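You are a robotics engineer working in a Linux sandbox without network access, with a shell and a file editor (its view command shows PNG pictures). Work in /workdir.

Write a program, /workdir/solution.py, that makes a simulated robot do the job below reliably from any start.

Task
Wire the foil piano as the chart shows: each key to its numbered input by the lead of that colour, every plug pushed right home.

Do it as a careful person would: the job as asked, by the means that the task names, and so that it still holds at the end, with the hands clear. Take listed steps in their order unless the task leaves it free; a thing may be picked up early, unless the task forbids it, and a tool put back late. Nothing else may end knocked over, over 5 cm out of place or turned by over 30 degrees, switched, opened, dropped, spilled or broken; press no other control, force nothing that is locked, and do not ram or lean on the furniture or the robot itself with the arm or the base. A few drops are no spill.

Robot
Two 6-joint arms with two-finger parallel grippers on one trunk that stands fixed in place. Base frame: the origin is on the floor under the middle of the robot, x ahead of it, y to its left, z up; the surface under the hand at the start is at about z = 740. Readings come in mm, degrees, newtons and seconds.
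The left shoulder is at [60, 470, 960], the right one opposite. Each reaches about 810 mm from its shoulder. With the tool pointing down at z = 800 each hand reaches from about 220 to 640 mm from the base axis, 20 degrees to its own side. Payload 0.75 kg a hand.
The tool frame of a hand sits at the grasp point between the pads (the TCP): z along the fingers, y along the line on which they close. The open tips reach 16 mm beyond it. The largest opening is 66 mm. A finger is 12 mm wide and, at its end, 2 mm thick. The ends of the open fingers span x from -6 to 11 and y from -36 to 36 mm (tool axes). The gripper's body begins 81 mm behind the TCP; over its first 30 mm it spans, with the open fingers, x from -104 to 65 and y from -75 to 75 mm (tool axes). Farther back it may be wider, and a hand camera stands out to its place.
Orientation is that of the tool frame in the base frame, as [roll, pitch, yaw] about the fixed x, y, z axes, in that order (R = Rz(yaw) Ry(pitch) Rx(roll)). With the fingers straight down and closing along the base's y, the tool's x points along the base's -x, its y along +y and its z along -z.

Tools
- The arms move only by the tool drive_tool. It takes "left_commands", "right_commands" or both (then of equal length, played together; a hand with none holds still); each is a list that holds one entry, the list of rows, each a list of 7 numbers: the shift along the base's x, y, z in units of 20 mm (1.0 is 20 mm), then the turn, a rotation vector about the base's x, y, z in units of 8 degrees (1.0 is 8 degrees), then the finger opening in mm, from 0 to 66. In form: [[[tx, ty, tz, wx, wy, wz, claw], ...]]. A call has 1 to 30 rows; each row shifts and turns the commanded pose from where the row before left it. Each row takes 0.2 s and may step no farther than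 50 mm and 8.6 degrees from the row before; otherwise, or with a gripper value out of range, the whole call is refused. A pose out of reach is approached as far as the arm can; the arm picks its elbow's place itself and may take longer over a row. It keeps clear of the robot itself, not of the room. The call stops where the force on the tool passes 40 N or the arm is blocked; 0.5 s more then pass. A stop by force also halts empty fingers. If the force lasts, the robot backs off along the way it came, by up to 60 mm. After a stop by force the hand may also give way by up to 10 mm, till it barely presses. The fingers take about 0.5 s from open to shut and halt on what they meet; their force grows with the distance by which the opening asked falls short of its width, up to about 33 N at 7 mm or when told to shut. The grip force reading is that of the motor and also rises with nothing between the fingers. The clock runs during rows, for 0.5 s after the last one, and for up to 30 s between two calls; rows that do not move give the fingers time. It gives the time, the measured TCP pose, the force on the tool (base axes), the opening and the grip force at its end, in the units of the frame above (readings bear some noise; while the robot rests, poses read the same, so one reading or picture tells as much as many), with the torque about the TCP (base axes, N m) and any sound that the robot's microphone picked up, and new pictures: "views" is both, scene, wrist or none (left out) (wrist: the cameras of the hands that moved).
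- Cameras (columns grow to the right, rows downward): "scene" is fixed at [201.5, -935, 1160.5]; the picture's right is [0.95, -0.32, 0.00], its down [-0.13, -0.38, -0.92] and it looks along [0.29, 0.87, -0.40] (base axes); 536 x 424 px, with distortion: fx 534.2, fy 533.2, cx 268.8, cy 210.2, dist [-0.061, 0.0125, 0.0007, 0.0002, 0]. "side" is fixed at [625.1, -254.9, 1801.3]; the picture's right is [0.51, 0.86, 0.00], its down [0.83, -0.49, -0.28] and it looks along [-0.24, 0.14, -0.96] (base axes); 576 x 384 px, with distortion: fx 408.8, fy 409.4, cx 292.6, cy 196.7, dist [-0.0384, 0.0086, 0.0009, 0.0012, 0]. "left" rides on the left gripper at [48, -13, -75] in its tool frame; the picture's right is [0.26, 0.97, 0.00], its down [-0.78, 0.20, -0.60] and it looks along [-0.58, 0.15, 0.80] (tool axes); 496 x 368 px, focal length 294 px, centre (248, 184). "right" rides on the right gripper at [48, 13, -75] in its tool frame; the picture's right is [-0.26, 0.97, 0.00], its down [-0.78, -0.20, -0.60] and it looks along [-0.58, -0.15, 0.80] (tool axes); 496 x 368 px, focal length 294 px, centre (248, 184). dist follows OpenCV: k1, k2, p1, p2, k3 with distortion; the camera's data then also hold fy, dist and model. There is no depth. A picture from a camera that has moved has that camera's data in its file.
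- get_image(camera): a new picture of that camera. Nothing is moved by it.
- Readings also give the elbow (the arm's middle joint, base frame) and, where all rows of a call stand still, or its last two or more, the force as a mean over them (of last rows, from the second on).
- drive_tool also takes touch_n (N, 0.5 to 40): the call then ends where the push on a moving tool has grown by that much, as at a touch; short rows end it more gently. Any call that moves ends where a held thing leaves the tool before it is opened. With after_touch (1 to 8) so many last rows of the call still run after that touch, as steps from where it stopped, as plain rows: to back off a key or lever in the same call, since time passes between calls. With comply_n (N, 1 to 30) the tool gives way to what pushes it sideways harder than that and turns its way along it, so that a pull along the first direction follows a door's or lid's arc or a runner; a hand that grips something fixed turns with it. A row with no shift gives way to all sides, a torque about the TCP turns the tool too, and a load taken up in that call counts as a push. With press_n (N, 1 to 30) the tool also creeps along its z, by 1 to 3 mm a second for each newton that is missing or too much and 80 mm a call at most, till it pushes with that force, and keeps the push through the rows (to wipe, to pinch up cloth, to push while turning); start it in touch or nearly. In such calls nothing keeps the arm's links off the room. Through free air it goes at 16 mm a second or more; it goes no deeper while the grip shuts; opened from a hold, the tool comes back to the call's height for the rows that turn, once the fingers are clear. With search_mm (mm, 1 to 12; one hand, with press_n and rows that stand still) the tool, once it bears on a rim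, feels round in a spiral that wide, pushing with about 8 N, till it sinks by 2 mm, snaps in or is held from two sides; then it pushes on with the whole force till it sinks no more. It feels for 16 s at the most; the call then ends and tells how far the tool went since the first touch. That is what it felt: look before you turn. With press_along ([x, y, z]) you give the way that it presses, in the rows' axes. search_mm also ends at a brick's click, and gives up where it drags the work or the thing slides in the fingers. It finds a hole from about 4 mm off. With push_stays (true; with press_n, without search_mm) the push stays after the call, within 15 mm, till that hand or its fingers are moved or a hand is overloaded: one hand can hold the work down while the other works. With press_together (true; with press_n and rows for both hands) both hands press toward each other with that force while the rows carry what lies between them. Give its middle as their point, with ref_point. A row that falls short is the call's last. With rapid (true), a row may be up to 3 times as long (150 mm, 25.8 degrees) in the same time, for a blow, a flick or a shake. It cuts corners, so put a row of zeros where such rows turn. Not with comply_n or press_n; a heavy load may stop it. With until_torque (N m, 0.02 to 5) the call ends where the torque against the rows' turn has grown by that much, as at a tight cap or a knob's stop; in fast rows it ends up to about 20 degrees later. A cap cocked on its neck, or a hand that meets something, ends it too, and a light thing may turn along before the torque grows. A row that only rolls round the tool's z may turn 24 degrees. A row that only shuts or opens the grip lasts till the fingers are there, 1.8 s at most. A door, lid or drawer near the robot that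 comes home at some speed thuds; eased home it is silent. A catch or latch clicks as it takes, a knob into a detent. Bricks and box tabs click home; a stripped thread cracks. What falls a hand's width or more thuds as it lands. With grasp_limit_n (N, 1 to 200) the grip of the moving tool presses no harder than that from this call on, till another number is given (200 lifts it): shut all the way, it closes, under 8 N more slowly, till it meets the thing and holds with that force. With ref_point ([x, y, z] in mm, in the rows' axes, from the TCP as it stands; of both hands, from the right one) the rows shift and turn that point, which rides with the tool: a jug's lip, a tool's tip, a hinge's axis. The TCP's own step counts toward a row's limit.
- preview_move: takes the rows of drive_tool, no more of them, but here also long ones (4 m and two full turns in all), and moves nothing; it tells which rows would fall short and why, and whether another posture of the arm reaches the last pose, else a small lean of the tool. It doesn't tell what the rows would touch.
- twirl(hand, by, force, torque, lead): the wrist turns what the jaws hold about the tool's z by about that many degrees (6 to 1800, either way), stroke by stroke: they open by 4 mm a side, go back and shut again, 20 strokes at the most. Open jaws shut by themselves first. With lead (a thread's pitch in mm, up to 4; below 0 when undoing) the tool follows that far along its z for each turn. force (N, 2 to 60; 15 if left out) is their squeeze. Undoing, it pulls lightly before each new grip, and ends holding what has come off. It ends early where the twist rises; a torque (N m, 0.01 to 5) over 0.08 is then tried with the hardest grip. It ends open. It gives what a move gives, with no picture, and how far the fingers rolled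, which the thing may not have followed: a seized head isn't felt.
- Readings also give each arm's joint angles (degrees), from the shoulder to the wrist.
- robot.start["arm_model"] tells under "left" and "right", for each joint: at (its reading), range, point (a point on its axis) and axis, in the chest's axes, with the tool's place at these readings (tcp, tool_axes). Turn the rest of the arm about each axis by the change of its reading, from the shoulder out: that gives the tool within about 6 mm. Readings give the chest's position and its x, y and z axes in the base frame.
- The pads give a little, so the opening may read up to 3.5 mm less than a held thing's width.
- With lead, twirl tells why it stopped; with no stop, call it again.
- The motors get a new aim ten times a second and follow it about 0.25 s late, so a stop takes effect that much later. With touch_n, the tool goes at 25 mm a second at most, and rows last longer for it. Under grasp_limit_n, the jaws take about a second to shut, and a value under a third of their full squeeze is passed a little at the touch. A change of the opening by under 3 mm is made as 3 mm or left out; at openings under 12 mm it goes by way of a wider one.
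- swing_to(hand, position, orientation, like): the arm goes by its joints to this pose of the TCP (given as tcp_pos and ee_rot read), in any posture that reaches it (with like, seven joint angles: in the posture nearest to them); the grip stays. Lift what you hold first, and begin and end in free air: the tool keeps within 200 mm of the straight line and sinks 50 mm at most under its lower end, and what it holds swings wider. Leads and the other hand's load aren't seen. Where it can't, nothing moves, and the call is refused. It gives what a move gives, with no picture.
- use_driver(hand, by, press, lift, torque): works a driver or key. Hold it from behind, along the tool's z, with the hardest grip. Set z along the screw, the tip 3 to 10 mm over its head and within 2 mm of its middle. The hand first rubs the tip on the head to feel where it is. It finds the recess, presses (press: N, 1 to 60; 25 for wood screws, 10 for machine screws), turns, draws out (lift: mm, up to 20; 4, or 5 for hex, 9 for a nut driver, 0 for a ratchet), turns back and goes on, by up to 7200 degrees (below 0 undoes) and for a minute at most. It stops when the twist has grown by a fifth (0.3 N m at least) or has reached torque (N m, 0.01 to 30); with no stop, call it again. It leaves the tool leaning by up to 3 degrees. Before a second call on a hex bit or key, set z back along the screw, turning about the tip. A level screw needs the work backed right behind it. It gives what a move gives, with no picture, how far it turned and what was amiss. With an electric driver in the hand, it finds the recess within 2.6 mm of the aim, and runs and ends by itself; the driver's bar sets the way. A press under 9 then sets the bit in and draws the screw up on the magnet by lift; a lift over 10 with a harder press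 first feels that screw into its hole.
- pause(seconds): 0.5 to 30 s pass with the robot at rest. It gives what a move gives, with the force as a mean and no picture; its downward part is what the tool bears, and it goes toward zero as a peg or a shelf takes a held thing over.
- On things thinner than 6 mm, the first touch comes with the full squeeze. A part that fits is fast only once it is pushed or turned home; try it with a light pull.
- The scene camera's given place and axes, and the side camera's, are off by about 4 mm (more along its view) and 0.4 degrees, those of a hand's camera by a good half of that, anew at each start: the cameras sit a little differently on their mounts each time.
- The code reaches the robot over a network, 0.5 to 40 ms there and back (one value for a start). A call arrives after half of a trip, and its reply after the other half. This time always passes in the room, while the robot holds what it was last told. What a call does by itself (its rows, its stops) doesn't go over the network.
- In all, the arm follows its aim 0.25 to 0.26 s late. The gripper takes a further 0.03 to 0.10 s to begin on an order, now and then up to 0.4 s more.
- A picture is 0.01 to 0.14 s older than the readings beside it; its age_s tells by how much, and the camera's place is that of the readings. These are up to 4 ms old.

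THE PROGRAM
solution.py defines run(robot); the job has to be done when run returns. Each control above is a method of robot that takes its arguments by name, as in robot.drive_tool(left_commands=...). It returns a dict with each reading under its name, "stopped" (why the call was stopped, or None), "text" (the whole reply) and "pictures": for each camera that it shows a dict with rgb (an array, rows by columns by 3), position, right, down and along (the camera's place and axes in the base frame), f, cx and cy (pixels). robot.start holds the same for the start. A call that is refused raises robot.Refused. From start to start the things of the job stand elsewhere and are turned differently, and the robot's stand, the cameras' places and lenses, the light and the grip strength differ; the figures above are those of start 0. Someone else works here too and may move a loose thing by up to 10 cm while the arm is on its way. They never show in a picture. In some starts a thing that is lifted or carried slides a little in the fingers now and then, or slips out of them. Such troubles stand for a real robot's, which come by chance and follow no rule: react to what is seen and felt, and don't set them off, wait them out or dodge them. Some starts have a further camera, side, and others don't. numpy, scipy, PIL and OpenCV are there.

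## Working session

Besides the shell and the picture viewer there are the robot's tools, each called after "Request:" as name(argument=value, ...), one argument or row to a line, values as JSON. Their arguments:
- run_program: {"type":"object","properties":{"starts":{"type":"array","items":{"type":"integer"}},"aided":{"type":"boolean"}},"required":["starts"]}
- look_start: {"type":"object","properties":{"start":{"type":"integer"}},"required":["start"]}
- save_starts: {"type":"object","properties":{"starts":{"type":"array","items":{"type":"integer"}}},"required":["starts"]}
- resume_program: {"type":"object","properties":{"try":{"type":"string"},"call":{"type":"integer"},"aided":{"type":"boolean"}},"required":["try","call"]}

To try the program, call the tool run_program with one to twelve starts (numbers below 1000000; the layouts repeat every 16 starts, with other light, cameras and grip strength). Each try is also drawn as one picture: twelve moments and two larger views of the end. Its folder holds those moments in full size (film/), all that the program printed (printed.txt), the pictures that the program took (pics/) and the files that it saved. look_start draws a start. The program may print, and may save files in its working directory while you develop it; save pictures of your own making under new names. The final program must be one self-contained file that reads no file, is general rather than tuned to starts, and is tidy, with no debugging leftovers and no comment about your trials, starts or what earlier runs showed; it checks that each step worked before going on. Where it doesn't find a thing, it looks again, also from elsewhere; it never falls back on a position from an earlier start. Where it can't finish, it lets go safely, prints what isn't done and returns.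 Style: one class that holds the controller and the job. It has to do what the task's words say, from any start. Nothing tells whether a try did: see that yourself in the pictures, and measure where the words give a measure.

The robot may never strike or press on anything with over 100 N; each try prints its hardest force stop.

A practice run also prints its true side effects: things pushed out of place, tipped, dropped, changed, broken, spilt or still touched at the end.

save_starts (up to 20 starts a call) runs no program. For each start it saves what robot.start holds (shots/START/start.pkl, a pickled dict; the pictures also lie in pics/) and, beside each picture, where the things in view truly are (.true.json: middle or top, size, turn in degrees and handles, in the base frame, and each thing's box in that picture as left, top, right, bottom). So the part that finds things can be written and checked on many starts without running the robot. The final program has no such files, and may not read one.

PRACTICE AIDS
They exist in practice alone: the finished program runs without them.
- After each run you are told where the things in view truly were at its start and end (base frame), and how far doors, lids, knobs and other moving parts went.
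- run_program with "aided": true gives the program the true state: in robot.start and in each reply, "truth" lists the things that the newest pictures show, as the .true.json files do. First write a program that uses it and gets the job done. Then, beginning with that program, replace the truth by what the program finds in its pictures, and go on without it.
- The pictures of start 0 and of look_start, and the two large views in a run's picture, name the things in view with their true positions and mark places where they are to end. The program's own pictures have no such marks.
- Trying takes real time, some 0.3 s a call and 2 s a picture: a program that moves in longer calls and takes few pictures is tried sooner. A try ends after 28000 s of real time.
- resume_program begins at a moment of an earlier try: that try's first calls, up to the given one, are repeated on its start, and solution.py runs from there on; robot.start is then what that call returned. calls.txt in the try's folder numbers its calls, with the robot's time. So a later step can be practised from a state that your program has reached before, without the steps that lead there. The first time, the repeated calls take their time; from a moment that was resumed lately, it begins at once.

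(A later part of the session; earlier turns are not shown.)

```bash
cd /workdir && cp final_v3.py solution.py && grep -n "probe\|say" src/p4_fetch.py | head -30; python - <<'E'
import glob,re
n=0;tot=0
for f in sorted(glob.glob('runs/0[1-3]*_start*/trace.txt')):
    L=open(f).read().split('\n')
    for i,l in enumerate(L):
        m=re.search(r' (\w+) [lr] q ([\d.]+) at \[\s*(\S+)\s+(\S+)\s+(\S+?)\s*\] yaw (\S+)',l)
        if not m: continue
        x,y,z=map(float,m.groups()[2:5])
        if m.group(1)!='picked' and m.group(1)!='examined' and m.group(1)!='seen': pass
        tot+=1
        if -45<x<134 and abs(y)<135:
            n+=1
            nxt=[re.sub(r'^\S+ t\d+ +','',k)[:46] for k in L[i+1:i+7] if 'lowered' in k or 'missed' in k or 'picked' in k or 'drive' in k]
            print(f[5:18],m.group(1),m.group(2),round(x),round(y),round(z),m.group(6),'|',' ; '.join(nxt)[:150])
print(n,tot)
E
```

```text
102:                self.say('   lowered by', short, 'raised', raised, 'aside', aside)
109:            else: self.say('   blocked', short, aside)
112:            self.say('   missed', self.grip[hand], self.reading[hand + '_opening'])
199:        self.say('   hoist', None if pose is None else self.to_board(pose[0]))
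203:            self.say('   TAUT', self.to_board(place), self.force, 'left', norm(place - pose[0]))
252:        self.say('lay down', hand, self.to_board(place), 'yaw', wrap(bearing(axes[:, 0]) - self.board[2]), 'lean', self.lean)
013_start1/tr examined 0.76 9 16 780 163 | picked l q 0.83 lean 73.5 mid [ 8.1 -0.6  5.4] ; drive None ['the left tool went since the firs
015_start3/tr examined 0.97 5 -128 779 29 | picked r q 0.92 lean 82.7 mid [ 2.6  0.3 14.3] ; lowered tip [ 1.1 -0.  -6.4] rot [-0.  -0.2  0
017_start1/tr examined 1.00 70 14 801 -149 | picked r q 0.89 lean 107.7 mid [ 3.2  0.1 10. 
018_start175/ examined 0.71 -41 95 761 -145 | drive stopped in row 3 (left hand): the force  ; lowered by 2.3 raised -24.8 ; missed 0.0 0.0 ; lowered by 3.2 raised -4.1
029_start3001 examined 1.00 49 -83 797 160 | lowered by 1.6 raised -0.8 aside 0 ; picked r q 0.95 lean 98.0 mid [ 8.1 -0.5  6.4]
029_start3002 examined 0.66 15 -69 781 152 | lowered by 19.5 raised 16.7 aside 0 ; lowered by 19.4 raised 16.7 aside 4 ; lowered by 21.7 raised 16.7 aside -4 ; lowered by 19.5 raised 16.7 aside 9
029_start3004 examined 0.95 -9 -2 786 -142 | lowered by 2.3 raised -0.6 aside 0 ; lowered by 1.8 raised 5.5 aside 0 ; drive None ['heard: pop']
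029_start3004 examined 1.00 -5 117 785 -106 | lowered by 4.4 raised -1.3 aside 0 ; picked l q 1.00 lean 94.1 mid [ 5.3  0.4 10.1]
029_start3005 examined 0.67 20 76 762 175 | lowered by 9.1 raised -2.5 aside 0 ; lowered by 7.3 raised -2.5 aside 4 ; missed 0.0 0.3 ; lowered by 12.5 raised -4.1 aside 0 ; lowered by 16.9 raise
029_start3005 examined 0.72 16 75 760 -169 | lowered by 12.5 raised -4.1 aside 0 ; lowered by 16.9 raised -4.1 aside 4 ; lowered by 12.2 raised -4.1 aside -4 ; lowered by 19.0 raised -4.1 aside 9
029_start3005 examined 0.70 20 77 762 -179 | lowered by 7.1 raised -1.6 aside 0 ; missed 0.0 1.4 ; lowered by 2.8 raised -0.1 aside 0
029_start3008 examined 1.00 14 80 781 -135 | lowered by 18.7 raised 16.6 aside 0 ; lowered by 19.4 raised 16.6 aside 4 ; lowered by 5.4 raised 16.6 aside -4 ; missed 0.0 1.7 ; lowered by 25.5 rai
029_start3008 examined 0.93 14 78 765 -112 | lowered by 25.5 raised 1.1 aside 0 ; lowered by 19.1 raised 1.1 aside 4 ; lowered by 24.0 raised 1.1 aside -4 ; lowered by 26.9 raised 1.1 aside 9 ; m
029_start3008 examined 0.68 89 61 798 -137 | lowered by 3.8 raised 0.2 aside 0 ; picked r q 0.79 lean 111.2 mid [15.5 -0.5  8.4
029_start3009 examined 0.89 -15 19 794 -84 | lowered by 0.3 raised 7.7 aside 0 ; picked l q 0.92 lean 71.9 mid [ 6.8  1.  11.6]
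029_start3010 examined 0.89 18 -120 779 163 | lowered by 0.2 raised 14.9 aside 0 ; picked r q 0.61 lean 90.5 mid [ 4.5 -0.5  7.3]
029_start3010 examined 1.00 90 42 800 117 | lowered by 1.5 raised 2.4 aside 0 ; picked r q 1.00 lean 90.3 mid [ 7.1 -0.2  9.7]
029_start3010 examined 1.00 88 56 802 138 | lowered by 2.4 raised 3.5 aside 0 ; picked r q 0.97 lean 87.8 mid [ 6.3 -0.4  6.8]
036_start6010 examined 1.00 87 92 802 134 | lowered by 3.9 raised 3.9 aside 0 ; picked l q 0.89 lean 116.2 mid [ 6.5 -0.2  9.4
039_start7010 seen 0.64 -43 115 783 142 | lowered by 1.6 raised -3.2 aside 0 ; missed 0.0 0.0
039_start7010 seen 0.61 24 88 771 144 | lowered by 1.6 raised -3.2 aside 0 ; missed 0.0 0.0
21 1130
```

Request:
save_starts(
  starts=[7008,7016,7020],
)

```text
shots/7008: start.pkl, pics/000_scene.true.json, pics/000_right.true.json, pics/000_left.true.json, pics/000_side.true.json
shots/7016: start.pkl, pics/000_scene.true.json, pics/000_right.true.json, pics/000_left.true.json, pics/000_side.true.json
shots/7020: start.pkl, pics/000_scene.true.json, pics/000_right.true.json, pics/000_left.true.json, pics/000_side.true.json
```

```bash
cd /workdir && cmp solution.py final_v3.py && echo "solution.py == final_v3" && cat src/p4_fetch.py | sed -n 55,120p && cat ed.py
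```

```text
solution.py == final_v3

    def examine(self, hand, colour, plug):
        """Brings the fingers over a plug and measures it from there; None if it isn't there."""
        self.park(OTHER[hand])
        self.grip[hand] = 66.0
        for _ in range(3):
            pose = self.grasp_pose(hand, plug.middle, plug.pin)
            if pose is None:
                return plug
            place = pose[0] + UP * max(45, self.top_near(pose[0]) + 30 - pose[0][2])
            self.travel(hand, place, pose[1], None if norm(place - self.pose(hand)[0]) > 60 else 0)
            seen = self.plugs_in(self.snap(hand), colour)
            if not seen:
                return None
            before, plug = plug, min(seen, key=lambda other: norm(other.middle - plug.middle))
            if norm(plug.middle - before.middle) < 12 and plug.pin @ before.pin > 0.95:
                break
        self.lying[colour] = plug
        return plug

    def lower(self, hand, place, axes, force):
        """Goes down gently to a pose; returns how far above it a touch has ended the way."""
        for _ in range(4):
            before = self.pose(hand)[0]
            self.follow(hand, [(place, axes)], 4, touch_n=force)
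            now = self.pose(hand)[0]
            if norm(now - before) < 2.5 or now[2] - place[2] < 4:
                break
        return now[2] - place[2]

    def pick(self, hand, plug):
        """Takes a plug from above and lifts it.

        Where a finger lands on something the hand steps aside, and at last rakes the plug outward.
        """
        place, axes = self.grasp_pose(hand, plug.middle, plug.pin)
        raised = plug.middle[2] - self.ground(plug.middle) - PLUG_RADIUS
        sink = raised + 1.5 if raised < 5 else 1.5
        outward = axes[:, 1] * np.sign(axes[:2, 1] @ (place[:2] - self.board[:2]))
        self.lean = bearing((plug.pin @ axes)[::-2])
        self.grip[hand] = 23.0
        for aside in (0, 4, -4, 9):
            above = place + aside * outward + 23 * UP
            short = self.lower(hand, above + 5 * UP, axes, 8)
            if short < 6:
                self.settle(hand, above, axes, 1.0)
                short = self.lower(hand, place + aside * outward - sink * UP, axes, 5)
                self.say('   lowered by', short, 'raised', raised, 'aside', aside)
                down = short < 6 + max(sink, 1.5)
                if not down and aside > 4:
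                    self.follow(hand, [(self.pose(hand)[0] + 12 * outward - 3 * UP, axes)], 3)
                if down or aside > 4:
                    self.set_grip(hand, 0, grasp_limit_n=200)
                    break
            else: self.say('   blocked', short, aside)
            self.follow(hand, [(self.pose(hand)[0] + 12 * UP, axes)])
        if not self.holding(hand):
            self.say('   missed', self.grip[hand], self.reading[hand + '_opening'])
            self.tried.append(plug.middle)
            self.set_grip(hand, 23)
        self.follow(hand, [(self.pose(hand)[0] + 50 * UP, axes)], 10)

    def holding(self, hand):
        return self.grip[hand] == 0 and 8 < self.reading[hand + "_opening"] < 13

    def held_plug(self, hand, colour, sunk=False):
def sub(path, old, new, count=1):
    s=open('/workdir/src/'+path).read()
    assert old in s, (path, old)
    open('/workdir/src/'+path,'w').write(s.replace(old,new,count))
def span(path, first, last, new):
    s=open('/workdir/src/'+path).read()
    a=s.index(first); b=s.index(last,a) if last else len(s)
    open('/workdir/src/'+path,'w').write(s[:a]+new+s[b:])
```

```bash
cd /workdir && grep -n -A14 "examined 1.00 at \[ *14\|examined 0.66 at \[ *15\|examined 0.67 at \[ *2" runs/029_start3002/trace.txt runs/029_start3005/trace.txt runs/029_start3008/trace.txt | cut -c1-170 | sed 's/runs.029_start//; s/.trace.txt//' | head -70
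```

```text
(no output)
```

```bash
cd /workdir && echo replay; tail -14 runs/040_start7010/calls.txt | awk '{printf "%s:%.1f ",$1,$2-p; p=$2}'; echo; echo original; awk '$1>=806 && $1<=821' runs/037_start7010/calls.txt | awk '{printf "%s:%.1f ",$1,$2-p; p=$2}'; echo; echo second try; awk '$1>=822 && $1<=875' runs/037_start7010/calls.txt | awk '{printf "%s:%.1f%s ",$1,$2-p,($4=="get_image"?"*":""); p=$2}'; echo; for s in 7008 7016 7020; do tail -1 runs/037_start$s/calls.txt; done; python cs.py 037_start7008 v/a.png 160 2300 16 0.2
```

```text
replay
804:1793.6 805:1.3 806:1.7 807:1.3 808:1.3 809:1.3 810:1.3 811:1.4 812:1.1 813:2.1 814:1.3 815:2.1 816:2.2 817:0.0 
original
806:1800.2 807:1.3 808:1.6 809:1.5 810:1.3 811:1.3 812:1.3 813:1.3 814:1.3 815:1.6 816:2.1 817:5.9 818:2.6 819:1.8 820:3.5 821:0.0 
second try
822:1831.4 823:1.5 824:0.0* 825:5.0 826:1.3 827:1.3 828:1.3 829:1.3 830:1.3 831:1.3 832:1.3 833:1.7 834:1.3 835:1.3 836:1.4 837:1.3 838:1.3 839:1.2 840:1.3 841:1.4 842:1.4 843:1.3 844:1.3 845:1.3 846:1.3 847:1.2 848:1.4 849:2.0 850:1.3 851:1.3 852:1.3 853:1.3 854:1.4 855:1.1 856:2.1 857:1.3 858:1.3 859:2.2 860:2.4 861:0.0* 862:4.9 863:2.7 864:0.0* 865:2.7 866:0.0* 867:4.5 868:1.3 869:2.0 870:1.3 871:2.1 872:2.7 873:0.0* 874:5.2 875:2.3 
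917 2003.3 s drive_tool
1028 2234.7 s drive_tool
1037 2169.2 s drive_tool
156 156
```

View /workdir/v/a.png

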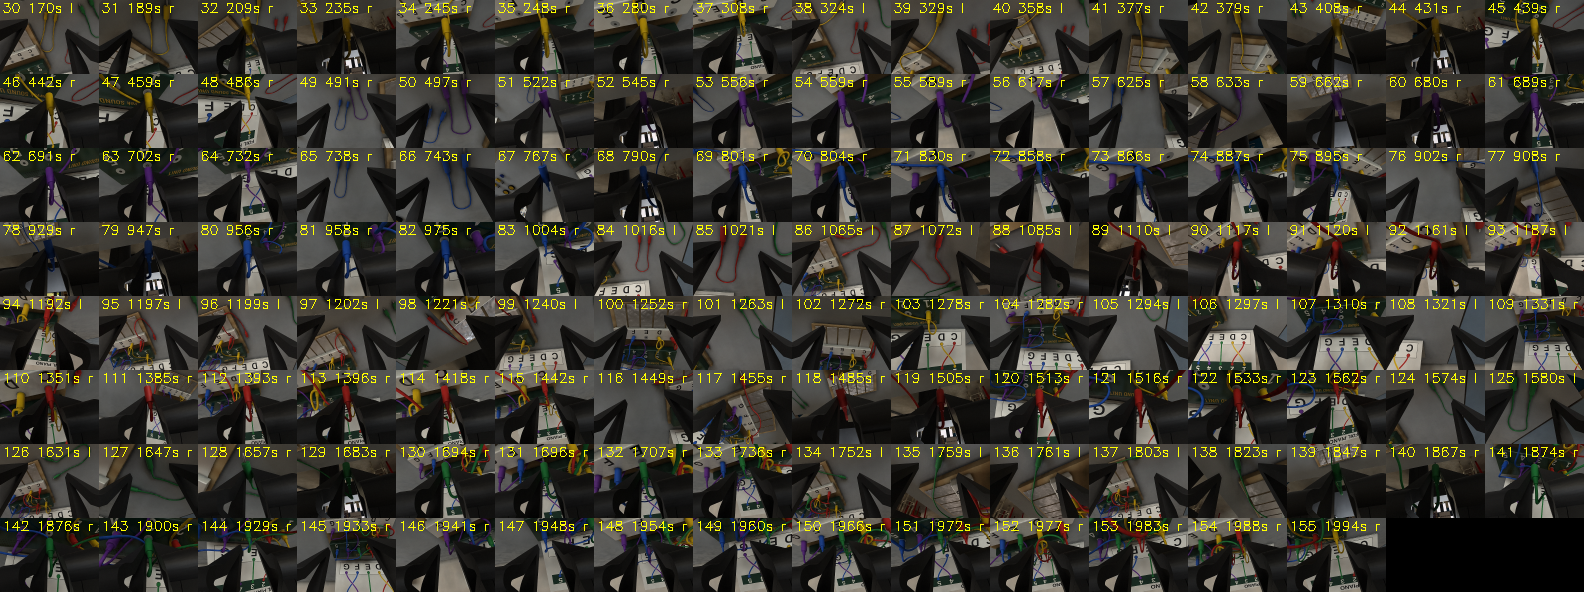

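```bash
cd /workdir && python - <<'E'
from ed import *
sub('p4_fetch.py','''        Where a finger lands on something the hand steps aside, and at last rakes the plug outward.
''','''        Where a finger lands on something the hand steps aside. At last it rakes the plug outward,
        but only on the table: on the piano the fingers would catch on its parts.
''')
sub('p4_fetch.py','''                if not down and aside > 4:
                    self.follow(hand, [(self.pose(hand)[0] + 12 * outward - 3 * UP, axes)], 3)
                if down or aside > 4:
''','''                rake = not down and aside > 4 and self.ground(plug.middle) == TABLE_Z
                if rake:
                    self.follow(hand, [(self.pose(hand)[0] + 12 * outward - 3 * UP, axes)], 3)
                if down or rake:
''')
E
python mkx.py 037 7010 141 1100 '
s.filled={1:"yellow",5:"yellow",4:"purple",8:"purple",3:"blue",9:"blue",0:"red"}; s.home=set(s.filled); s.board=np.array([437.1,-183.5,2.0])
s.grip["right"]=66.
v=s.snap("right"); P=s.plugs_in(v,"red"); s.lying["red"]=P[1]
s.wire("red",0,6)
print(s.filled,s.home,"max F",max(norm(np.array(r["wrist_force"])) for c,h,kw,r,st,_ in s.raw))
'
```

```text
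call 777
```

Request:
resume_program(
  try="037_start7010",
  call=777,
  aided=true,
)

```text
start 7010: the program ran to its end; ended at 2316 s after 256 calls; force stops 0; side effects: none; picture: runs/042_start7010/film.png
truly, at the start (base frame, mm): red patch lead middle [457.0, 213.0, 743.0]; red plug middle [350.0, 194.0, 746.0], turned 113.0 degrees; red plug middle [362.0, 155.0, 746.0], turned 112.0 degrees; yellow patch lead middle [514.0, 9.0, 743.0]; yellow plug middle [406.0, 32.0, 746.0], turned 89.0 degrees; yellow plug middle [405.0, -8.0, 746.0], turned 89.0 degrees; green patch lead middle [534.0, 279.0, 744.0]; green plug middle [423.0, 287.0, 746.0], turned 97.0 degrees; green plug middle [430.0, 240.0, 747.0], turned 101.0 degrees; blue patch lead middle [444.0, -517.0, 744.0]; blue plug middle [346.0, -466.0, 746.0], turned 74.0 degrees; blue plug middle [334.0, -505.0, 746.0], turned 72.0 degrees; purple patch lead middle [388.0, -447.0, 743.0]; purple plug middle [301.0, -372.0, 746.0], turned 59.0 degrees; purple plug middle [289.0, -412.0, 746.0], turned 56.0 degrees; foil piano middle [438.0, -179.0, 766.0], turned -87.0 degrees
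truly, at the end (base frame, mm): red patch lead middle [482.0, -98.0, 813.0]; red plug middle [515.0, -127.0, 804.0], turned 147.0 degrees; yellow patch lead middle [455.0, -108.0, 805.0]; yellow plug middle [514.0, -76.0, 804.0], turned -75.0 degrees; yellow plug middle [425.0, -129.0, 792.0], turned 75.0 degrees; green patch lead middle [532.0, 281.0, 743.0]; green plug middle [423.0, 287.0, 746.0], turned 97.0 degrees; green plug middle [427.0, 242.0, 746.0], turned 107.0 degrees; blue patch lead middle [468.0, -253.0, 815.0]; blue plug middle [520.0, -276.0, 804.0], turned -59.0 degrees; blue plug middle [428.0, -229.0, 792.0], turned 100.0 degrees; purple patch lead middle [520.0, -260.0, 821.0]; purple plug middle [519.0, -226.0, 804.0], turned 39.0 degrees; purple plug middle [430.0, -279.0, 792.0], turned 94.0 degrees; foil piano middle [437.0, -179.0, 766.0], turned -88.0 degrees; wiring chart middle [786.0, -188.0, 873.0], turned -96.0 degrees
{1: 'yellow', 5: 'yellow', 4: 'purple', 8: 'purple', 3: 'blue', 9: 'blue', 0: 'red', 6: 'red'} {0, 1, 3, 4, 5, 6, 8, 9} max F 22.550166296504333
filled 8 heard {'snap'} calls 255 pics 42 cpu 31 clock 2315.6
```

```bash
cd /workdir && python fin.py && diff solution.py final_v3.py; cut -c1-130 runs/042_start7010/trace.txt | grep -i "examined\|missed\|SEATED\|unplug\|pull\|TAUT\|picked\|hoist" | head -40
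```

```text
uncalled __init__
1567 lines
987,988c987
<         Where a finger lands on something the hand steps aside. At last it rakes the plug outward,
<         but only on the table: on the piano the fingers would catch on its parts.
---
>         Where a finger lands on something the hand steps aside, and at last rakes the plug outward.
1003,1004c1002
<                 rake = not down and aside > 4 and self.ground(plug.middle) == TABLE_Z
<                 if rake:
---
>                 if not down and aside > 4:
1006c1004
<                 if down or rake:
---
>                 if down or aside > 4:
65/20 t1929       pull6 tip [ -1.    0.3 -13.1] rot [0. 0. 0.] F [ 0.8 -0.3 -5.3] op 11.2
66/20 t1931       pull10 tip [  0.4   0.8 -12.2] rot [0. 0. 0.] F [-0.5  0.2 -5.4] op 11.2
67/20 t1933       pull13 tip [12.2 15.4 16.7] rot [0. 0. 0.] F [ 0.7  1.1 -0.5] op 11.2
68/20 t1934    hoist [ -42.2   84.2 1120. ]
69/20 t1945    hoist [ -96.3 -230.6 1120. ]
71/21 t1959 picked r q 1.00 lean 35.9 mid [ 4.4  0.4 11.2] op 11.2 | err [-0.1  0.2  0.8] tilt 35 true 36 piano [435.0, -181.0] 3.
113/25 t2035 SEATED red C [ 0.5  0.4 11.8] tilt 0 piano [437.0, -179.0] 2.0 mine [ 439.9 -181.3    1.2] gap -0.1
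123/29 t2056 examined r q 0.84 at [ 13.   91.1 769.9] yaw -55 slope 13 | err [ -2.9   3.  -12.7] tilt 103 true 28
159/29 t2108    missed 23.0 23.1
166/31 t2122 examined r q 1.00 at [ 20.8  78.7 774.5] yaw -63 slope -6 | err [ 0.  -0.4  1.3] tilt 84 true 61
189/31 t2157    hoist [ -75.   40. 1060.]
191/32 t2168 picked r q 0.97 lean 117.6 mid [14.8  0.2  4.9] op 11.2 | err [-2.9 -0.2 -0.6] tilt 115 true 117 piano [437.0, -179.0
208/35 t2210 examined r q 1.00 at [-103.5  194.1  746.3] yaw 138 slope -12 | err [ 0.2 -0.4 -2.1] tilt 78 true 83
214/35 t2220    hoist [ -75.   40. 1060.]
217/36 t2234 picked r q 0.95 lean 95.8 mid [4.7 0.2 8.1] op 11.2 | err [-1.7 -0.6  0.9] tilt 95 true 101 piano [437.0, -179.0] 2.0
255/41 t2315 SEATED red 2 [-0.2 -0.8 12. ] tilt 1 piano [437.0, -179.0] 2.0 mine [ 440.1 -181.2    1.2] gap 0.2
```

Request:
run_program(
  starts=[8000,8002,8003,8004,8005,8008,8009,8011,8012,8014],
)

```text
start 8000: the program ran to its end; ended at 1851 s after 866 calls; force stops 0; side effects: none; picture: runs/043_start8000/film.png
truly, at the start (base frame, mm): red patch lead middle [581.0, 135.0, 743.0]; red plug middle [478.0, 173.0, 746.0], turned 80.0 degrees; red plug middle [471.0, 134.0, 746.0], turned 80.0 degrees; yellow patch lead middle [452.0, 32.0, 743.0]; yellow plug middle [359.0, 89.0, 746.0], turned 69.0 degrees; yellow plug middle [344.0, 52.0, 746.0], turned 69.0 degrees; green patch lead middle [443.0, 263.0, 743.0]; green plug middle [338.0, 231.0, 746.0], turned 117.0 degrees; green plug middle [356.0, 196.0, 746.0], turned 117.0 degrees; blue patch lead middle [544.0, -499.0, 743.0]; blue plug middle [451.0, -439.0, 746.0], turned 67.0 degrees; blue plug middle [436.0, -475.0, 746.0], turned 67.0 degrees; purple patch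 lead middle [485.0, -388.0, 743.0]; purple plug middle [375.0, -386.0, 746.0], turned 99.0 degrees; purple plug middle [382.0, -425.0, 746.0], turned 99.0 degrees; foil piano middle [509.0, -148.0, 767.0], turned -84.0 degrees
truly, at the end (base frame, mm): red patch lead middle [541.0, -105.0, 812.0]; red plug middle [582.0, -91.0, 804.0], turned -22.0 degrees; red plug middle [486.0, -51.0, 792.0], turned -34.0 degrees; yellow patch lead middle [550.0, -82.0, 815.0]; yellow plug middle [576.0, -41.0, 804.0], turned -47.0 degrees; yellow plug middle [491.0, -101.0, 792.0], turned 87.0 degrees; green patch lead middle [535.0, -87.0, 830.0]; green plug middle [496.0, -151.0, 792.0], turned 109.0 degrees; green plug middle [587.0, -141.0, 804.0], turned 146.0 degrees; blue patch lead middle [560.0, -239.0, 805.0]; blue plug middle [598.0, -240.0, 804.0], turned 114.0 degrees; blue plug middle [502.0, -200.0, 792.0], turned 83.0 degrees; purple patch lead middle [553.0, -198.0, 805.0]; purple plug middle [507.0, -250.0, 792.0], turned 102.0 degrees; purple plug middle [592.0, -191.0, 804.0], turned -124.0 degrees; small servo middle [366.0, -765.0, 756.0], turned -90.0 degrees
All ten plugs are home.

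start 8002: the program ran to its end; ended at 1752 s after 823 calls; force stops 0; side effects: none; picture: runs/043_start8002/film.png
truly, at the start (base frame, mm): red patch lead middle [457.0, 213.0, 743.0]; red plug middle [350.0, 194.0, 746.0], turned 113.0 degrees; red plug middle [362.0, 155.0, 746.0], turned 112.0 degrees; yellow patch lead middle [514.0, 9.0, 743.0]; yellow plug middle [406.0, 32.0, 746.0], turned 89.0 degrees; yellow plug middle [405.0, -8.0, 746.0], turned 89.0 degrees; green patch lead middle [534.0, 279.0, 744.0]; green plug middle [423.0, 287.0, 746.0], turned 97.0 degrees; green plug middle [430.0, 240.0, 747.0], turned 101.0 degrees; blue patch lead middle [444.0, -517.0, 744.0]; blue plug middle [346.0, -466.0, 746.0], turned 74.0 degrees; blue plug middle [334.0, -505.0, 746.0], turned 72.0 degrees; purple patch lead middle [388.0, -447.0, 743.0]; purple plug middle [301.0, -372.0, 746.0], turned 59.0 degrees; purple plug middle [289.0, -412.0, 746.0], turned 56.0 degrees; foil piano middle [438.0, -179.0, 766.0], turned -87.0 degrees
truly, at the end (base frame, mm): red patch lead middle [490.0, -69.0, 824.0]; red plug middle [515.0, -126.0, 804.0], turned -105.0 degrees; red plug middle [422.0, -80.0, 792.0], turned 6.0 degrees; yellow patch lead middle [498.0, -85.0, 822.0]; yellow plug middle [513.0, -76.0, 804.0], turned -41.0 degrees; yellow plug middle [425.0, -130.0, 792.0], turned 87.0 degrees; green patch lead middle [468.0, -143.0, 828.0]; green plug middle [427.0, -180.0, 792.0], turned 29.0 degrees; green plug middle [518.0, -176.0, 804.0], turned 100.0 degrees; blue patch lead middle [473.0, -241.0, 809.0]; blue plug middle [522.0, -276.0, 804.0], turned 9.0 degrees; blue plug middle [429.0, -230.0, 792.0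], turned 68.0 degrees; purple patch lead middle [510.0, -295.0, 821.0]; purple plug middle [520.0, -226.0, 804.0], turned 47.0 degrees; purple plug middle [431.0, -280.0, 792.0], turned 56.0 degrees; small servo middle [316.0, -765.0, 756.0], turned -90.0 degrees
All ten plugs are home.

start 8003: the program ran to its end; ended at 1695 s after 810 calls; force stops 0; side effects: none; picture: runs/043_start8003/film.png
truly, at the start (base frame, mm): red patch lead middle [434.0, 254.0, 743.0]; red plug middle [326.0, 276.0, 746.0], turned 89.0 degrees; red plug middle [325.0, 236.0, 746.0], turned 89.0 degrees; yellow patch lead middle [431.0, 129.0, 743.0]; yellow plug middle [341.0, 191.0, 746.0], turned 65.0 degrees; yellow plug middle [324.0, 155.0, 746.0], turned 64.0 degrees; green patch lead middle [525.0, 373.0, 743.0]; green plug middle [415.0, 360.0, 746.0], turned 107.0 degrees; green plug middle [427.0, 322.0, 746.0], turned 107.0 degrees; blue patch lead middle [430.0, -311.0, 743.0]; blue plug middle [323.0, -332.0, 746.0], turned 115.0 degrees; blue plug middle [336.0, -370.0, 746.0], turned 111.0 degrees; purple patch lead middle [450.0, -233.0, 743.0]; purple plug middle [331.0, -243.0, 746.0], turned 104.0 degrees; purple plug middle [360.0, -272.0, 746.0], turned 99.0 degrees; foil piano middle [423.0, -64.0, 767.0], turned -85.0 degrees
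truly, at the end (base frame, mm): red patch lead middle [444.0, -15.0, 813.0]; red plug middle [404.0, 35.0, 792.0], turned 83.0 degrees; red plug middle [498.0, -8.0, 804.0], turned 97.0 degrees; yellow patch lead middle [466.0, -25.0, 806.0]; yellow plug middle [408.0, -15.0, 792.0], turned 105.0 degrees; yellow plug middle [494.0, 42.0, 804.0], turned 130.0 degrees; green patch lead middle [443.0, -74.0, 816.0]; green plug middle [411.0, -65.0, 792.0], turned 2.0 degrees; green plug middle [502.0, -58.0, 804.0], turned 109.0 degrees; blue patch lead middle [459.0, -127.0, 831.0]; blue plug middle [510.0, -158.0, 804.0], turned -8.0 degrees; blue plug middle [415.0, -115.0, 792.0], turned 109.0 degrees; purple patch lead middle [484.0, -100.0, 820.0]; purple plug middle [419.0, -165.0, 792.0], turned 92.0 degrees; purple plug middle [506.0, -108.0, 804.0], turned -123.0 degrees; small servo middle [316.0, -665.0, 756.0], turned -90.0 degrees
All ten plugs are home.

start 8004: the program ran to its end; ended at 1637 s after 762 calls; force stops 0; side effects: none; picture: runs/043_start8004/film.png
truly, at the start (base frame, mm): red patch lead middle [448.0, 160.0, 743.0]; red plug middle [339.0, 179.0, 746.0], turned 91.0 degrees; red plug middle [340.0, 139.0, 746.0], turned 91.0 degrees; yellow patch lead middle [489.0, 37.0, 743.0]; yellow plug middle [388.0, 78.0, 746.0], turned 78.0 degrees; yellow plug middle [379.0, 39.0, 746.0], turned 78.0 degrees; green patch lead middle [432.0, 317.0, 743.0]; green plug middle [334.0, 267.0, 746.0], turned 128.0 degrees; green plug middle [358.0, 235.0, 746.0], turned 128.0 degrees; blue patch lead middle [503.0, -483.0, 743.0]; blue plug middle [402.0, -437.0, 746.0], turned 76.0 degrees; blue plug middle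 [393.0, -476.0, 746.0], turned 76.0 degrees; purple patch lead middle [437.0, -370.0, 743.0]; purple plug middle [332.0, -338.0, 746.0], turned 84.0 degrees; purple plug middle [327.0, -378.0, 746.0], turned 84.0 degrees; foil piano middle [487.0, -138.0, 767.0], turned -88.0 degrees
truly, at the end (base frame, mm): red patch lead middle [518.0, -94.0, 812.0]; red plug middle [472.0, -38.0, 792.0], turned 9.0 degrees; red plug middle [565.0, -84.0, 804.0], turned 128.0 degrees; yellow patch lead middle [532.0, -48.0, 808.0]; yellow plug middle [563.0, -34.0, 804.0], turned -31.0 degrees; yellow plug middle [474.0, -88.0, 792.0], turned 100.0 degrees; green patch lead middle [521.0, -96.0, 836.0]; green plug middle [476.0, -138.0, 792.0], turned 81.0 degrees; green plug middle [567.0, -134.0, 803.0], turned 109.0 degrees; blue patch lead middle [526.0, -198.0, 817.0]; blue plug middle [571.0, -234.0, 803.0], turned 10.0 degrees; blue plug middle [478.0, -188.0, 792.0], turned 80.0 degrees; purple patch lead middle [536.0, -185.0, 805.0]; purple plug middle [569.0, -184.0, 804.0], turned 39.0 degrees; purple plug middle [480.0, -238.0, 792.0], turned 85.0 degrees; small servo middle [316.0, -765.0, 756.0], turned -90.0 degrees
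All ten plugs are home.

start 8005: the program ran to its end; ended at 1585 s after 732 calls; force stops 0; side effects: none; picture: runs/043_start8005/film.png
truly, at the start (base frame, mm): red patch lead middle [521.0, 269.0, 743.0]; red plug middle [432.0, 334.0, 746.0], turned 65.0 degrees; red plug middle [415.0, 297.0, 746.0], turned 65.0 degrees; yellow patch lead middle [386.0, 169.0, 743.0]; yellow plug middle [294.0, 230.0, 746.0], turned 67.0 degrees; yellow plug middle [279.0, 193.0, 746.0], turned 66.0 degrees; green patch lead middle [428.0, 412.0, 743.0]; green plug middle [322.0, 385.0, 746.0], turned 115.0 degrees; green plug middle [339.0, 348.0, 746.0], turned 115.0 degrees; blue patch lead middle [522.0, -383.0, 743.0]; blue plug middle [443.0, -306.0, 746.0], turned 56.0 degrees; blue plug middle [421.0, -339.0, 746.0], turned 56.0 degrees; purple patch lead middle [430.0, -267.0, 743.0]; purple plug middle [323.0, -245.0, 746.0], turned 85.0 degrees; purple plug middle [320.0, -285.0, 746.0], turned 85.0 degrees; foil piano middle [436.0, 10.0, 767.0], turned -86.0 degrees
truly, at the end (base frame, mm): red patch lead middle [471.0, 70.0, 809.0]; red plug middle [419.0, 110.0, 792.0], turned 82.0 degrees; red plug middle [513.0, 66.0, 804.0], turned 134.0 degrees; yellow patch lead middle [452.0, 100.0, 817.0]; yellow plug middle [422.0, 60.0, 792.0], turned 76.0 degrees; yellow plug middle [509.0, 116.0, 804.0], turned 112.0 degrees; green patch lead middle [463.0, 20.0, 817.0]; green plug middle [425.0, 10.0, 792.0], turned 80.0 degrees; green plug middle [516.0, 15.0, 804.0], turned -131.0 degrees; blue patch lead middle [478.0, -31.0, 814.0]; blue plug middle [522.0, -84.0, 804.0], turned 92.0 degrees; blue plug middle [428.0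, -40.0, 792.0], turned 107.0 degrees; purple patch lead middle [481.0, -23.0, 805.0]; purple plug middle [519.0, -34.0, 804.0], turned 77.0 degrees; purple plug middle [431.0, -90.0, 792.0], turned 106.0 degrees; small servo middle [316.0, -615.0, 756.0], turned -90.0 degrees
All ten plugs are home.

start 8008: the program ran to its end; ended at 1605 s after 754 calls; force stops 0; side effects: none; picture: runs/043_start8008/film.png
truly, at the start (base frame, mm): red patch lead middle [476.0, 169.0, 743.0]; red plug middle [373.0, 208.0, 746.0], turned 79.0 degrees; red plug middle [366.0, 169.0, 746.0], turned 79.0 degrees; yellow patch lead middle [408.0, 97.0, 743.0]; yellow plug middle [300.0, 117.0, 746.0], turned 90.0 degrees; yellow plug middle [300.0, 77.0, 746.0], turned 90.0 degrees; green patch lead middle [449.0, 329.0, 743.0]; green plug middle [347.0, 289.0, 746.0], turned 122.0 degrees; green plug middle [368.0, 255.0, 746.0], turned 122.0 degrees; blue patch lead middle [533.0, -334.0, 743.0]; blue plug middle [437.0, -387.0, 746.0], turned 129.0 degrees; blue plug middle [462.0, -418.0, 746.0], turned 129.0 degrees; purple patch lead middle [435.0, -305.0, 743.0]; purple plug middle [325.0, -306.0, 746.0], turned 101.0 degrees; purple plug middle [333.0, -345.0, 746.0], turned 101.0 degrees; foil piano middle [444.0, -116.0, 766.0], turned -83.0 degrees
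truly, at the end (base frame, mm): red patch lead middle [442.0, -31.0, 813.0]; red plug middle [421.0, -18.0, 792.0], turned 68.0 degrees; red plug middle [517.0, -57.0, 804.0], turned 148.0 degrees; yellow patch lead middle [448.0, -41.0, 814.0]; yellow plug middle [511.0, -7.0, 804.0], turned -136.0 degrees; yellow plug middle [427.0, -68.0, 792.0], turned 90.0 degrees; green patch lead middle [463.0, -55.0, 828.0]; green plug middle [433.0, -117.0, 792.0], turned 66.0 degrees; green plug middle [523.0, -106.0, 804.0], turned 128.0 degrees; blue patch lead middle [493.0, -197.0, 832.0]; blue plug middle [439.0, -167.0, 792.0], turned 99.0 degrees; blue plug middle [536.0, -206.0, 804.0], turned -141.0 degrees; purple patch lead middle [529.0, -224.0, 815.0]; purple plug middle [530.0, -156.0, 804.0], turned 38.0 degrees; purple plug middle [445.0, -217.0, 792.0], turned 86.0 degrees; small servo middle [316.0, -715.0, 756.0], turned -90.0 degrees
All ten plugs are home.

start 8009: the program ran to its end; ended at 1696 s after 786 calls; force stops 0; side effects: none; picture: runs/043_start8009/film.png
truly, at the start (base frame, mm): red patch lead middle [594.0, 245.0, 743.0]; red plug middle [512.0, 318.0, 746.0], turned 59.0 degrees; red plug middle [491.0, 284.0, 746.0], turned 59.0 degrees; yellow patch lead middle [484.0, 228.0, 743.0]; yellow plug middle [373.0, 245.0, 746.0], turned 101.0 degrees; yellow plug middle [381.0, 205.0, 746.0], turned 101.0 degrees; green patch lead middle [518.0, 440.0, 743.0]; green plug middle [412.0, 411.0, 746.0], turned 116.0 degrees; green plug middle [430.0, 375.0, 746.0], turned 116.0 degrees; blue patch lead middle [525.0, -240.0, 743.0]; blue plug middle [424.0, -283.0, 746.0], turned 123.0 degrees; blue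 plug middle [445.0, -316.0, 746.0], turned 123.0 degrees; purple patch lead middle [436.0, -237.0, 743.0]; purple plug middle [330.0, -207.0, 746.0], turned 84.0 degrees; purple plug middle [326.0, -247.0, 746.0], turned 84.0 degrees; foil piano middle [452.0, 4.0, 766.0], turned -85.0 degrees
truly, at the end (base frame, mm): red patch lead middle [469.0, 61.0, 813.0]; red plug middle [528.0, 60.0, 803.0], turned 179.0 degrees; red plug middle [433.0, 103.0, 792.0], turned 82.0 degrees; yellow patch lead middle [513.0, 126.0, 810.0]; yellow plug middle [437.0, 53.0, 792.0], turned 106.0 degrees; yellow plug middle [524.0, 110.0, 803.0], turned 100.0 degrees; green patch lead middle [456.0, 18.0, 825.0]; green plug middle [441.0, 3.0, 792.0], turned 38.0 degrees; green plug middle [532.0, 11.0, 804.0], turned -3.0 degrees; blue patch lead middle [469.0, -70.0, 818.0]; blue plug middle [445.0, -47.0, 792.0], turned -85.0 degrees; blue plug middle [539.0, -89.0, 804.0], turned -130.0 degrees; purple patch lead middle [547.0, -51.0, 824.0]; purple plug middle [535.0, -39.0, 804.0], turned 136.0 degrees; purple plug middle [449.0, -96.0, 792.0], turned 107.0 degrees; small servo middle [366.0, -615.0, 756.0], turned -90.0 degrees
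All ten plugs are home.

start 8011: the program ran to its end; ended at 1953 s after 948 calls; force stops 0; side effects: none; picture: runs/043_start8011/film.png
truly, at the start (base frame, mm): red patch lead middle [497.0, 197.0, 743.0]; red plug middle [413.0, 267.0, 746.0], turned 61.0 degrees; red plug middle [393.0, 232.0, 746.0], turned 60.0 degrees; yellow patch lead middle [446.0, 124.0, 743.0]; yellow plug middle [343.0, 163.0, 746.0], turned 79.0 degrees; yellow plug middle [336.0, 124.0, 746.0], turned 79.0 degrees; green patch lead middle [392.0, 259.0, 743.0]; green plug middle [313.0, 335.0, 746.0], turned 57.0 degrees; green plug middle [291.0, 301.0, 746.0], turned 57.0 degrees; blue patch lead middle [385.0, -415.0, 743.0]; blue plug middle [277.0, -392.0, 746.0], turned 88.0 degrees; blue plug middle [276.0, -432.0, 746.0], turned 88.0 degrees; purple patch lead middle [397.0, -231.0, 743.0]; purple plug middle [292.0, -262.0, 746.0], turned 117.0 degrees; purple plug middle [310.0, -297.0, 746.0], turned 117.0 degrees; foil piano middle [396.0, -80.0, 767.0], turned -93.0 degrees
truly, at the end (base frame, mm): red patch lead middle [428.0, -21.0, 822.0]; red plug middle [478.0, -33.0, 804.0], turned -68.0 degrees; red plug middle [390.0, 21.0, 792.0], turned 92.0 degrees; yellow patch lead middle [452.0, 37.0, 802.0]; yellow plug middle [387.0, -29.0, 792.0], turned 98.0 degrees; yellow plug middle [481.0, 17.0, 803.0], turned 110.0 degrees; green patch lead middle [441.0, -76.0, 819.0]; green plug middle [385.0, -79.0, 792.0], turned -17.0 degrees; green plug middle [476.0, -83.0, 804.0], turned -81.0 degrees; blue patch lead middle [415.0, -160.0, 829.0]; blue plug middle [471.0, -183.0, 804.0], turned 118.0 degrees; blue plug middle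 [382.0, -129.0, 792.0], turned 71.0 degrees; purple patch lead middle [422.0, -161.0, 808.0]; purple plug middle [473.0, -133.0, 804.0], turned 14.0 degrees; purple plug middle [380.0, -179.0, 792.0], turned 48.0 degrees; small servo middle [266.0, -665.0, 756.0], turned -90.0 degrees
All ten plugs are home.

start 8012: the program ran to its end; ended at 2098 s after 996 calls; force stops 0; side effects: none; picture: runs/043_start8012/film.png
truly, at the start (base frame, mm): red patch lead middle [558.0, 281.0, 743.0]; red plug middle [444.0, 282.0, 746.0], turned 103.0 degrees; red plug middle [459.0, 244.0, 746.0], turned 95.0 degrees; yellow patch lead middle [412.0, 114.0, 743.0]; yellow plug middle [331.0, 189.0, 746.0], turned 58.0 degrees; yellow plug middle [310.0, 155.0, 746.0], turned 58.0 degrees; green patch lead middle [540.0, 331.0, 744.0]; green plug middle [442.0, 377.0, 746.0], turned 70.0 degrees; green plug middle [430.0, 338.0, 746.0], turned 78.0 degrees; blue patch lead middle [571.0, -322.0, 744.0]; blue plug middle [462.0, -321.0, 746.0], turned 103.0 degrees; blue plug middle [466.0, -363.0, 746.0], turned 100.0 degrees; purple patch lead middle [467.0, -307.0, 743.0]; purple plug middle [359.0, -287.0, 746.0], turned 90.0 degrees; purple plug middle [360.0, -327.0, 746.0], turned 90.0 degrees; foil piano middle [464.0, -52.0, 767.0], turned -94.0 degrees
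truly, at the end (base frame, mm): red patch lead middle [515.0, -12.0, 822.0]; red plug middle [460.0, 48.0, 792.0], turned 72.0 degrees; red plug middle [547.0, -8.0, 804.0], turned -68.0 degrees; yellow patch lead middle [479.0, 35.0, 821.0]; yellow plug middle [456.0, -2.0, 792.0], turned 69.0 degrees; yellow plug middle [551.0, 42.0, 804.0], turned 136.0 degrees; green patch lead middle [508.0, -26.0, 820.0]; green plug middle [544.0, -58.0, 804.0], turned 9.0 degrees; green plug middle [453.0, -52.0, 792.0], turned 70.0 degrees; blue patch lead middle [476.0, -149.0, 827.0]; blue plug middle [536.0, -158.0, 804.0], turned 100.0 degrees; blue plug middle [449.0, -101.0, 791.0], turned 68.0 degrees; purple patch lead middle [483.0, -131.0, 812.0]; purple plug middle [540.0, -108.0, 804.0], turned 21.0 degrees; purple plug middle [446.0, -151.0, 792.0], turned 81.0 degrees; small servo middle [316.0, -665.0, 756.0], turned -90.0 degrees
All ten plugs are home.

start 8014: the program ran to its end; ended at 1568 s after 746 calls; force stops 0; side effects: none; picture: runs/043_start8014/film.png
truly, at the start (base frame, mm): red patch lead middle [532.0, 252.0, 743.0]; red plug middle [427.0, 284.0, 746.0], turned 83.0 degrees; red plug middle [422.0, 244.0, 746.0], turned 83.0 degrees; yellow patch lead middle [399.0, 209.0, 743.0]; yellow plug middle [294.0, 244.0, 746.0], turned 85.0 degrees; yellow plug middle [290.0, 204.0, 746.0], turned 85.0 degrees; green patch lead middle [399.0, 335.0, 743.0]; green plug middle [313.0, 401.0, 746.0], turned 60.0 degrees; green plug middle [293.0, 366.0, 746.0], turned 60.0 degrees; blue patch lead middle [574.0, -352.0, 743.0]; blue plug middle [469.0, -319.0, 746.0], turned 83.0 degrees; blue plug middle [464.0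, -359.0, 746.0], turned 83.0 degrees; purple patch lead middle [410.0, -199.0, 743.0]; purple plug middle [301.0, -184.0, 746.0], turned 93.0 degrees; purple plug middle [303.0, -224.0, 746.0], turned 93.0 degrees; foil piano middle [408.0, -18.0, 766.0], turned -89.0 degrees
truly, at the end (base frame, mm): red patch lead middle [456.0, 42.0, 810.0]; red plug middle [396.0, 82.0, 792.0], turned 83.0 degrees; red plug middle [488.0, 33.0, 804.0], turned 88.0 degrees; yellow patch lead middle [459.0, 17.0, 819.0]; yellow plug middle [397.0, 32.0, 792.0], turned 102.0 degrees; yellow plug middle [487.0, 83.0, 804.0], turned 132.0 degrees; green patch lead middle [426.0, -20.0, 815.0]; green plug middle [488.0, -17.0, 804.0], turned -79.0 degrees; green plug middle [397.0, -18.0, 792.0], turned 152.0 degrees; blue patch lead middle [449.0, -68.0, 815.0]; blue plug middle [489.0, -117.0, 804.0], turned 47.0 degrees; blue plug middle [398.0, -68.0, 792.0], turned 97.0 degrees; purple patch lead middle [469.0, -60.0, 812.0]; purple plug middle [489.0, -67.0, 804.0], turned 110.0 degrees; purple plug middle [399.0, -118.0, 792.0], turned 96.0 degrees; small servo middle [316.0, -615.0, 756.0], turned -90.0 degrees
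All ten plugs are home.
```

View /workdir/runs/043_start8012/film.png

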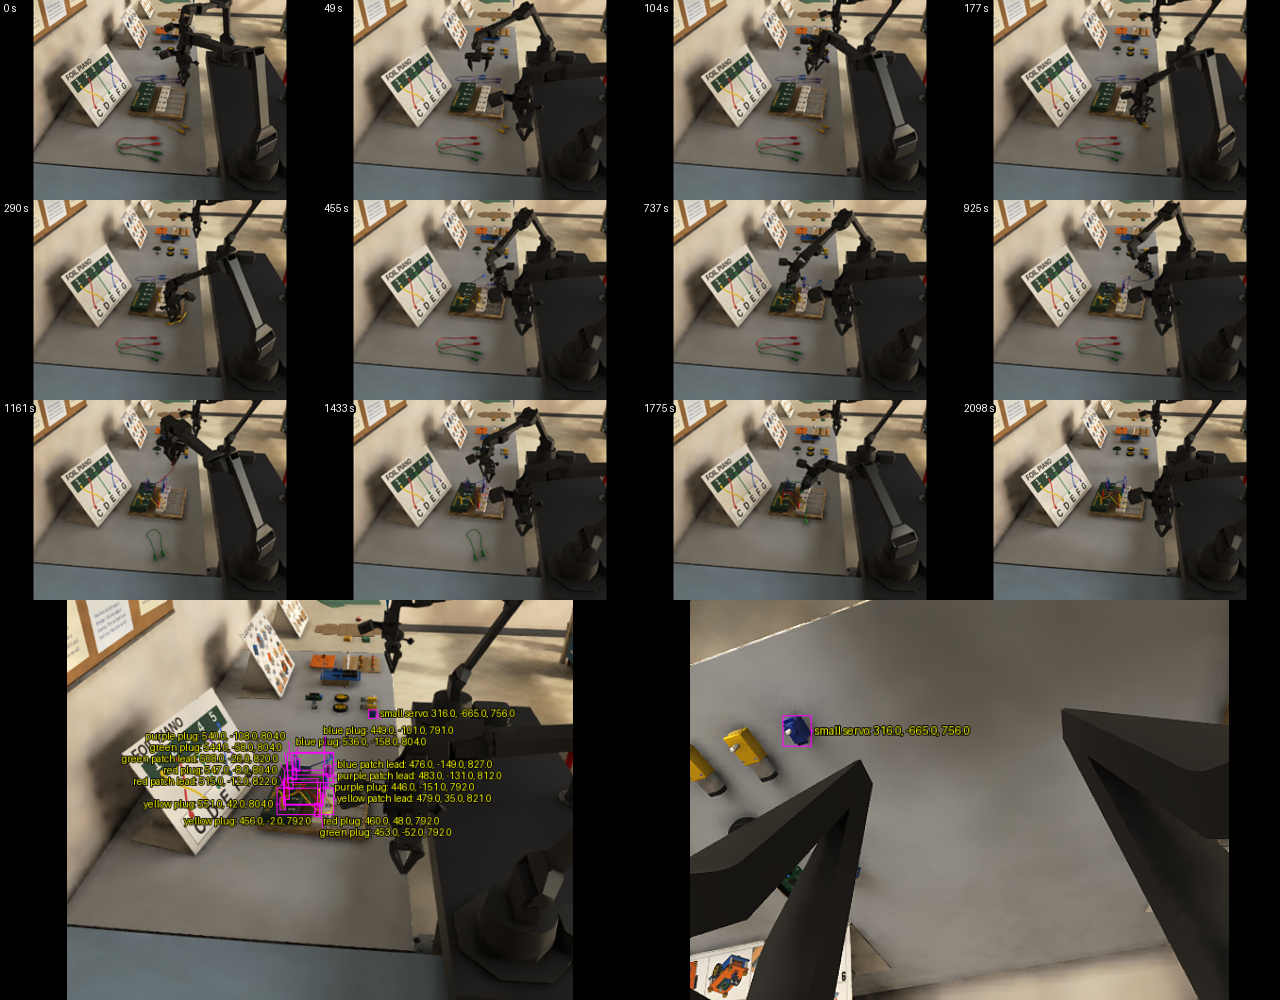

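```bash
cd /workdir && cmp solution.py runs/043_start8012/solution.py && echo "same as the one that ran" && cp solution.py final_v4.py && grep -nE "open\(|pickle|truth|self\.(say|probe|mark|state|seated)\(|^class |^def |print\(" solution.py
```

```text
same as the one that ran
79:def turn(axis, degrees):
91:def facing(yaw, tilt):
96:def norm(vectors):
100:def unit(vectors):
104:def bearing(vector):
108:def wrap(degrees):
112:class PianoWirer:
1529:            print("The piano wasn't found.")
1533:            print("The chart couldn't be read.")
1551:            print(f"A move was refused: {refusal}")
1560:            print("Not done: no plug is seen to be home in socket " + ", ".join(undone))
1562:            print("All ten plugs are home.")
1565:def run(robot):
```

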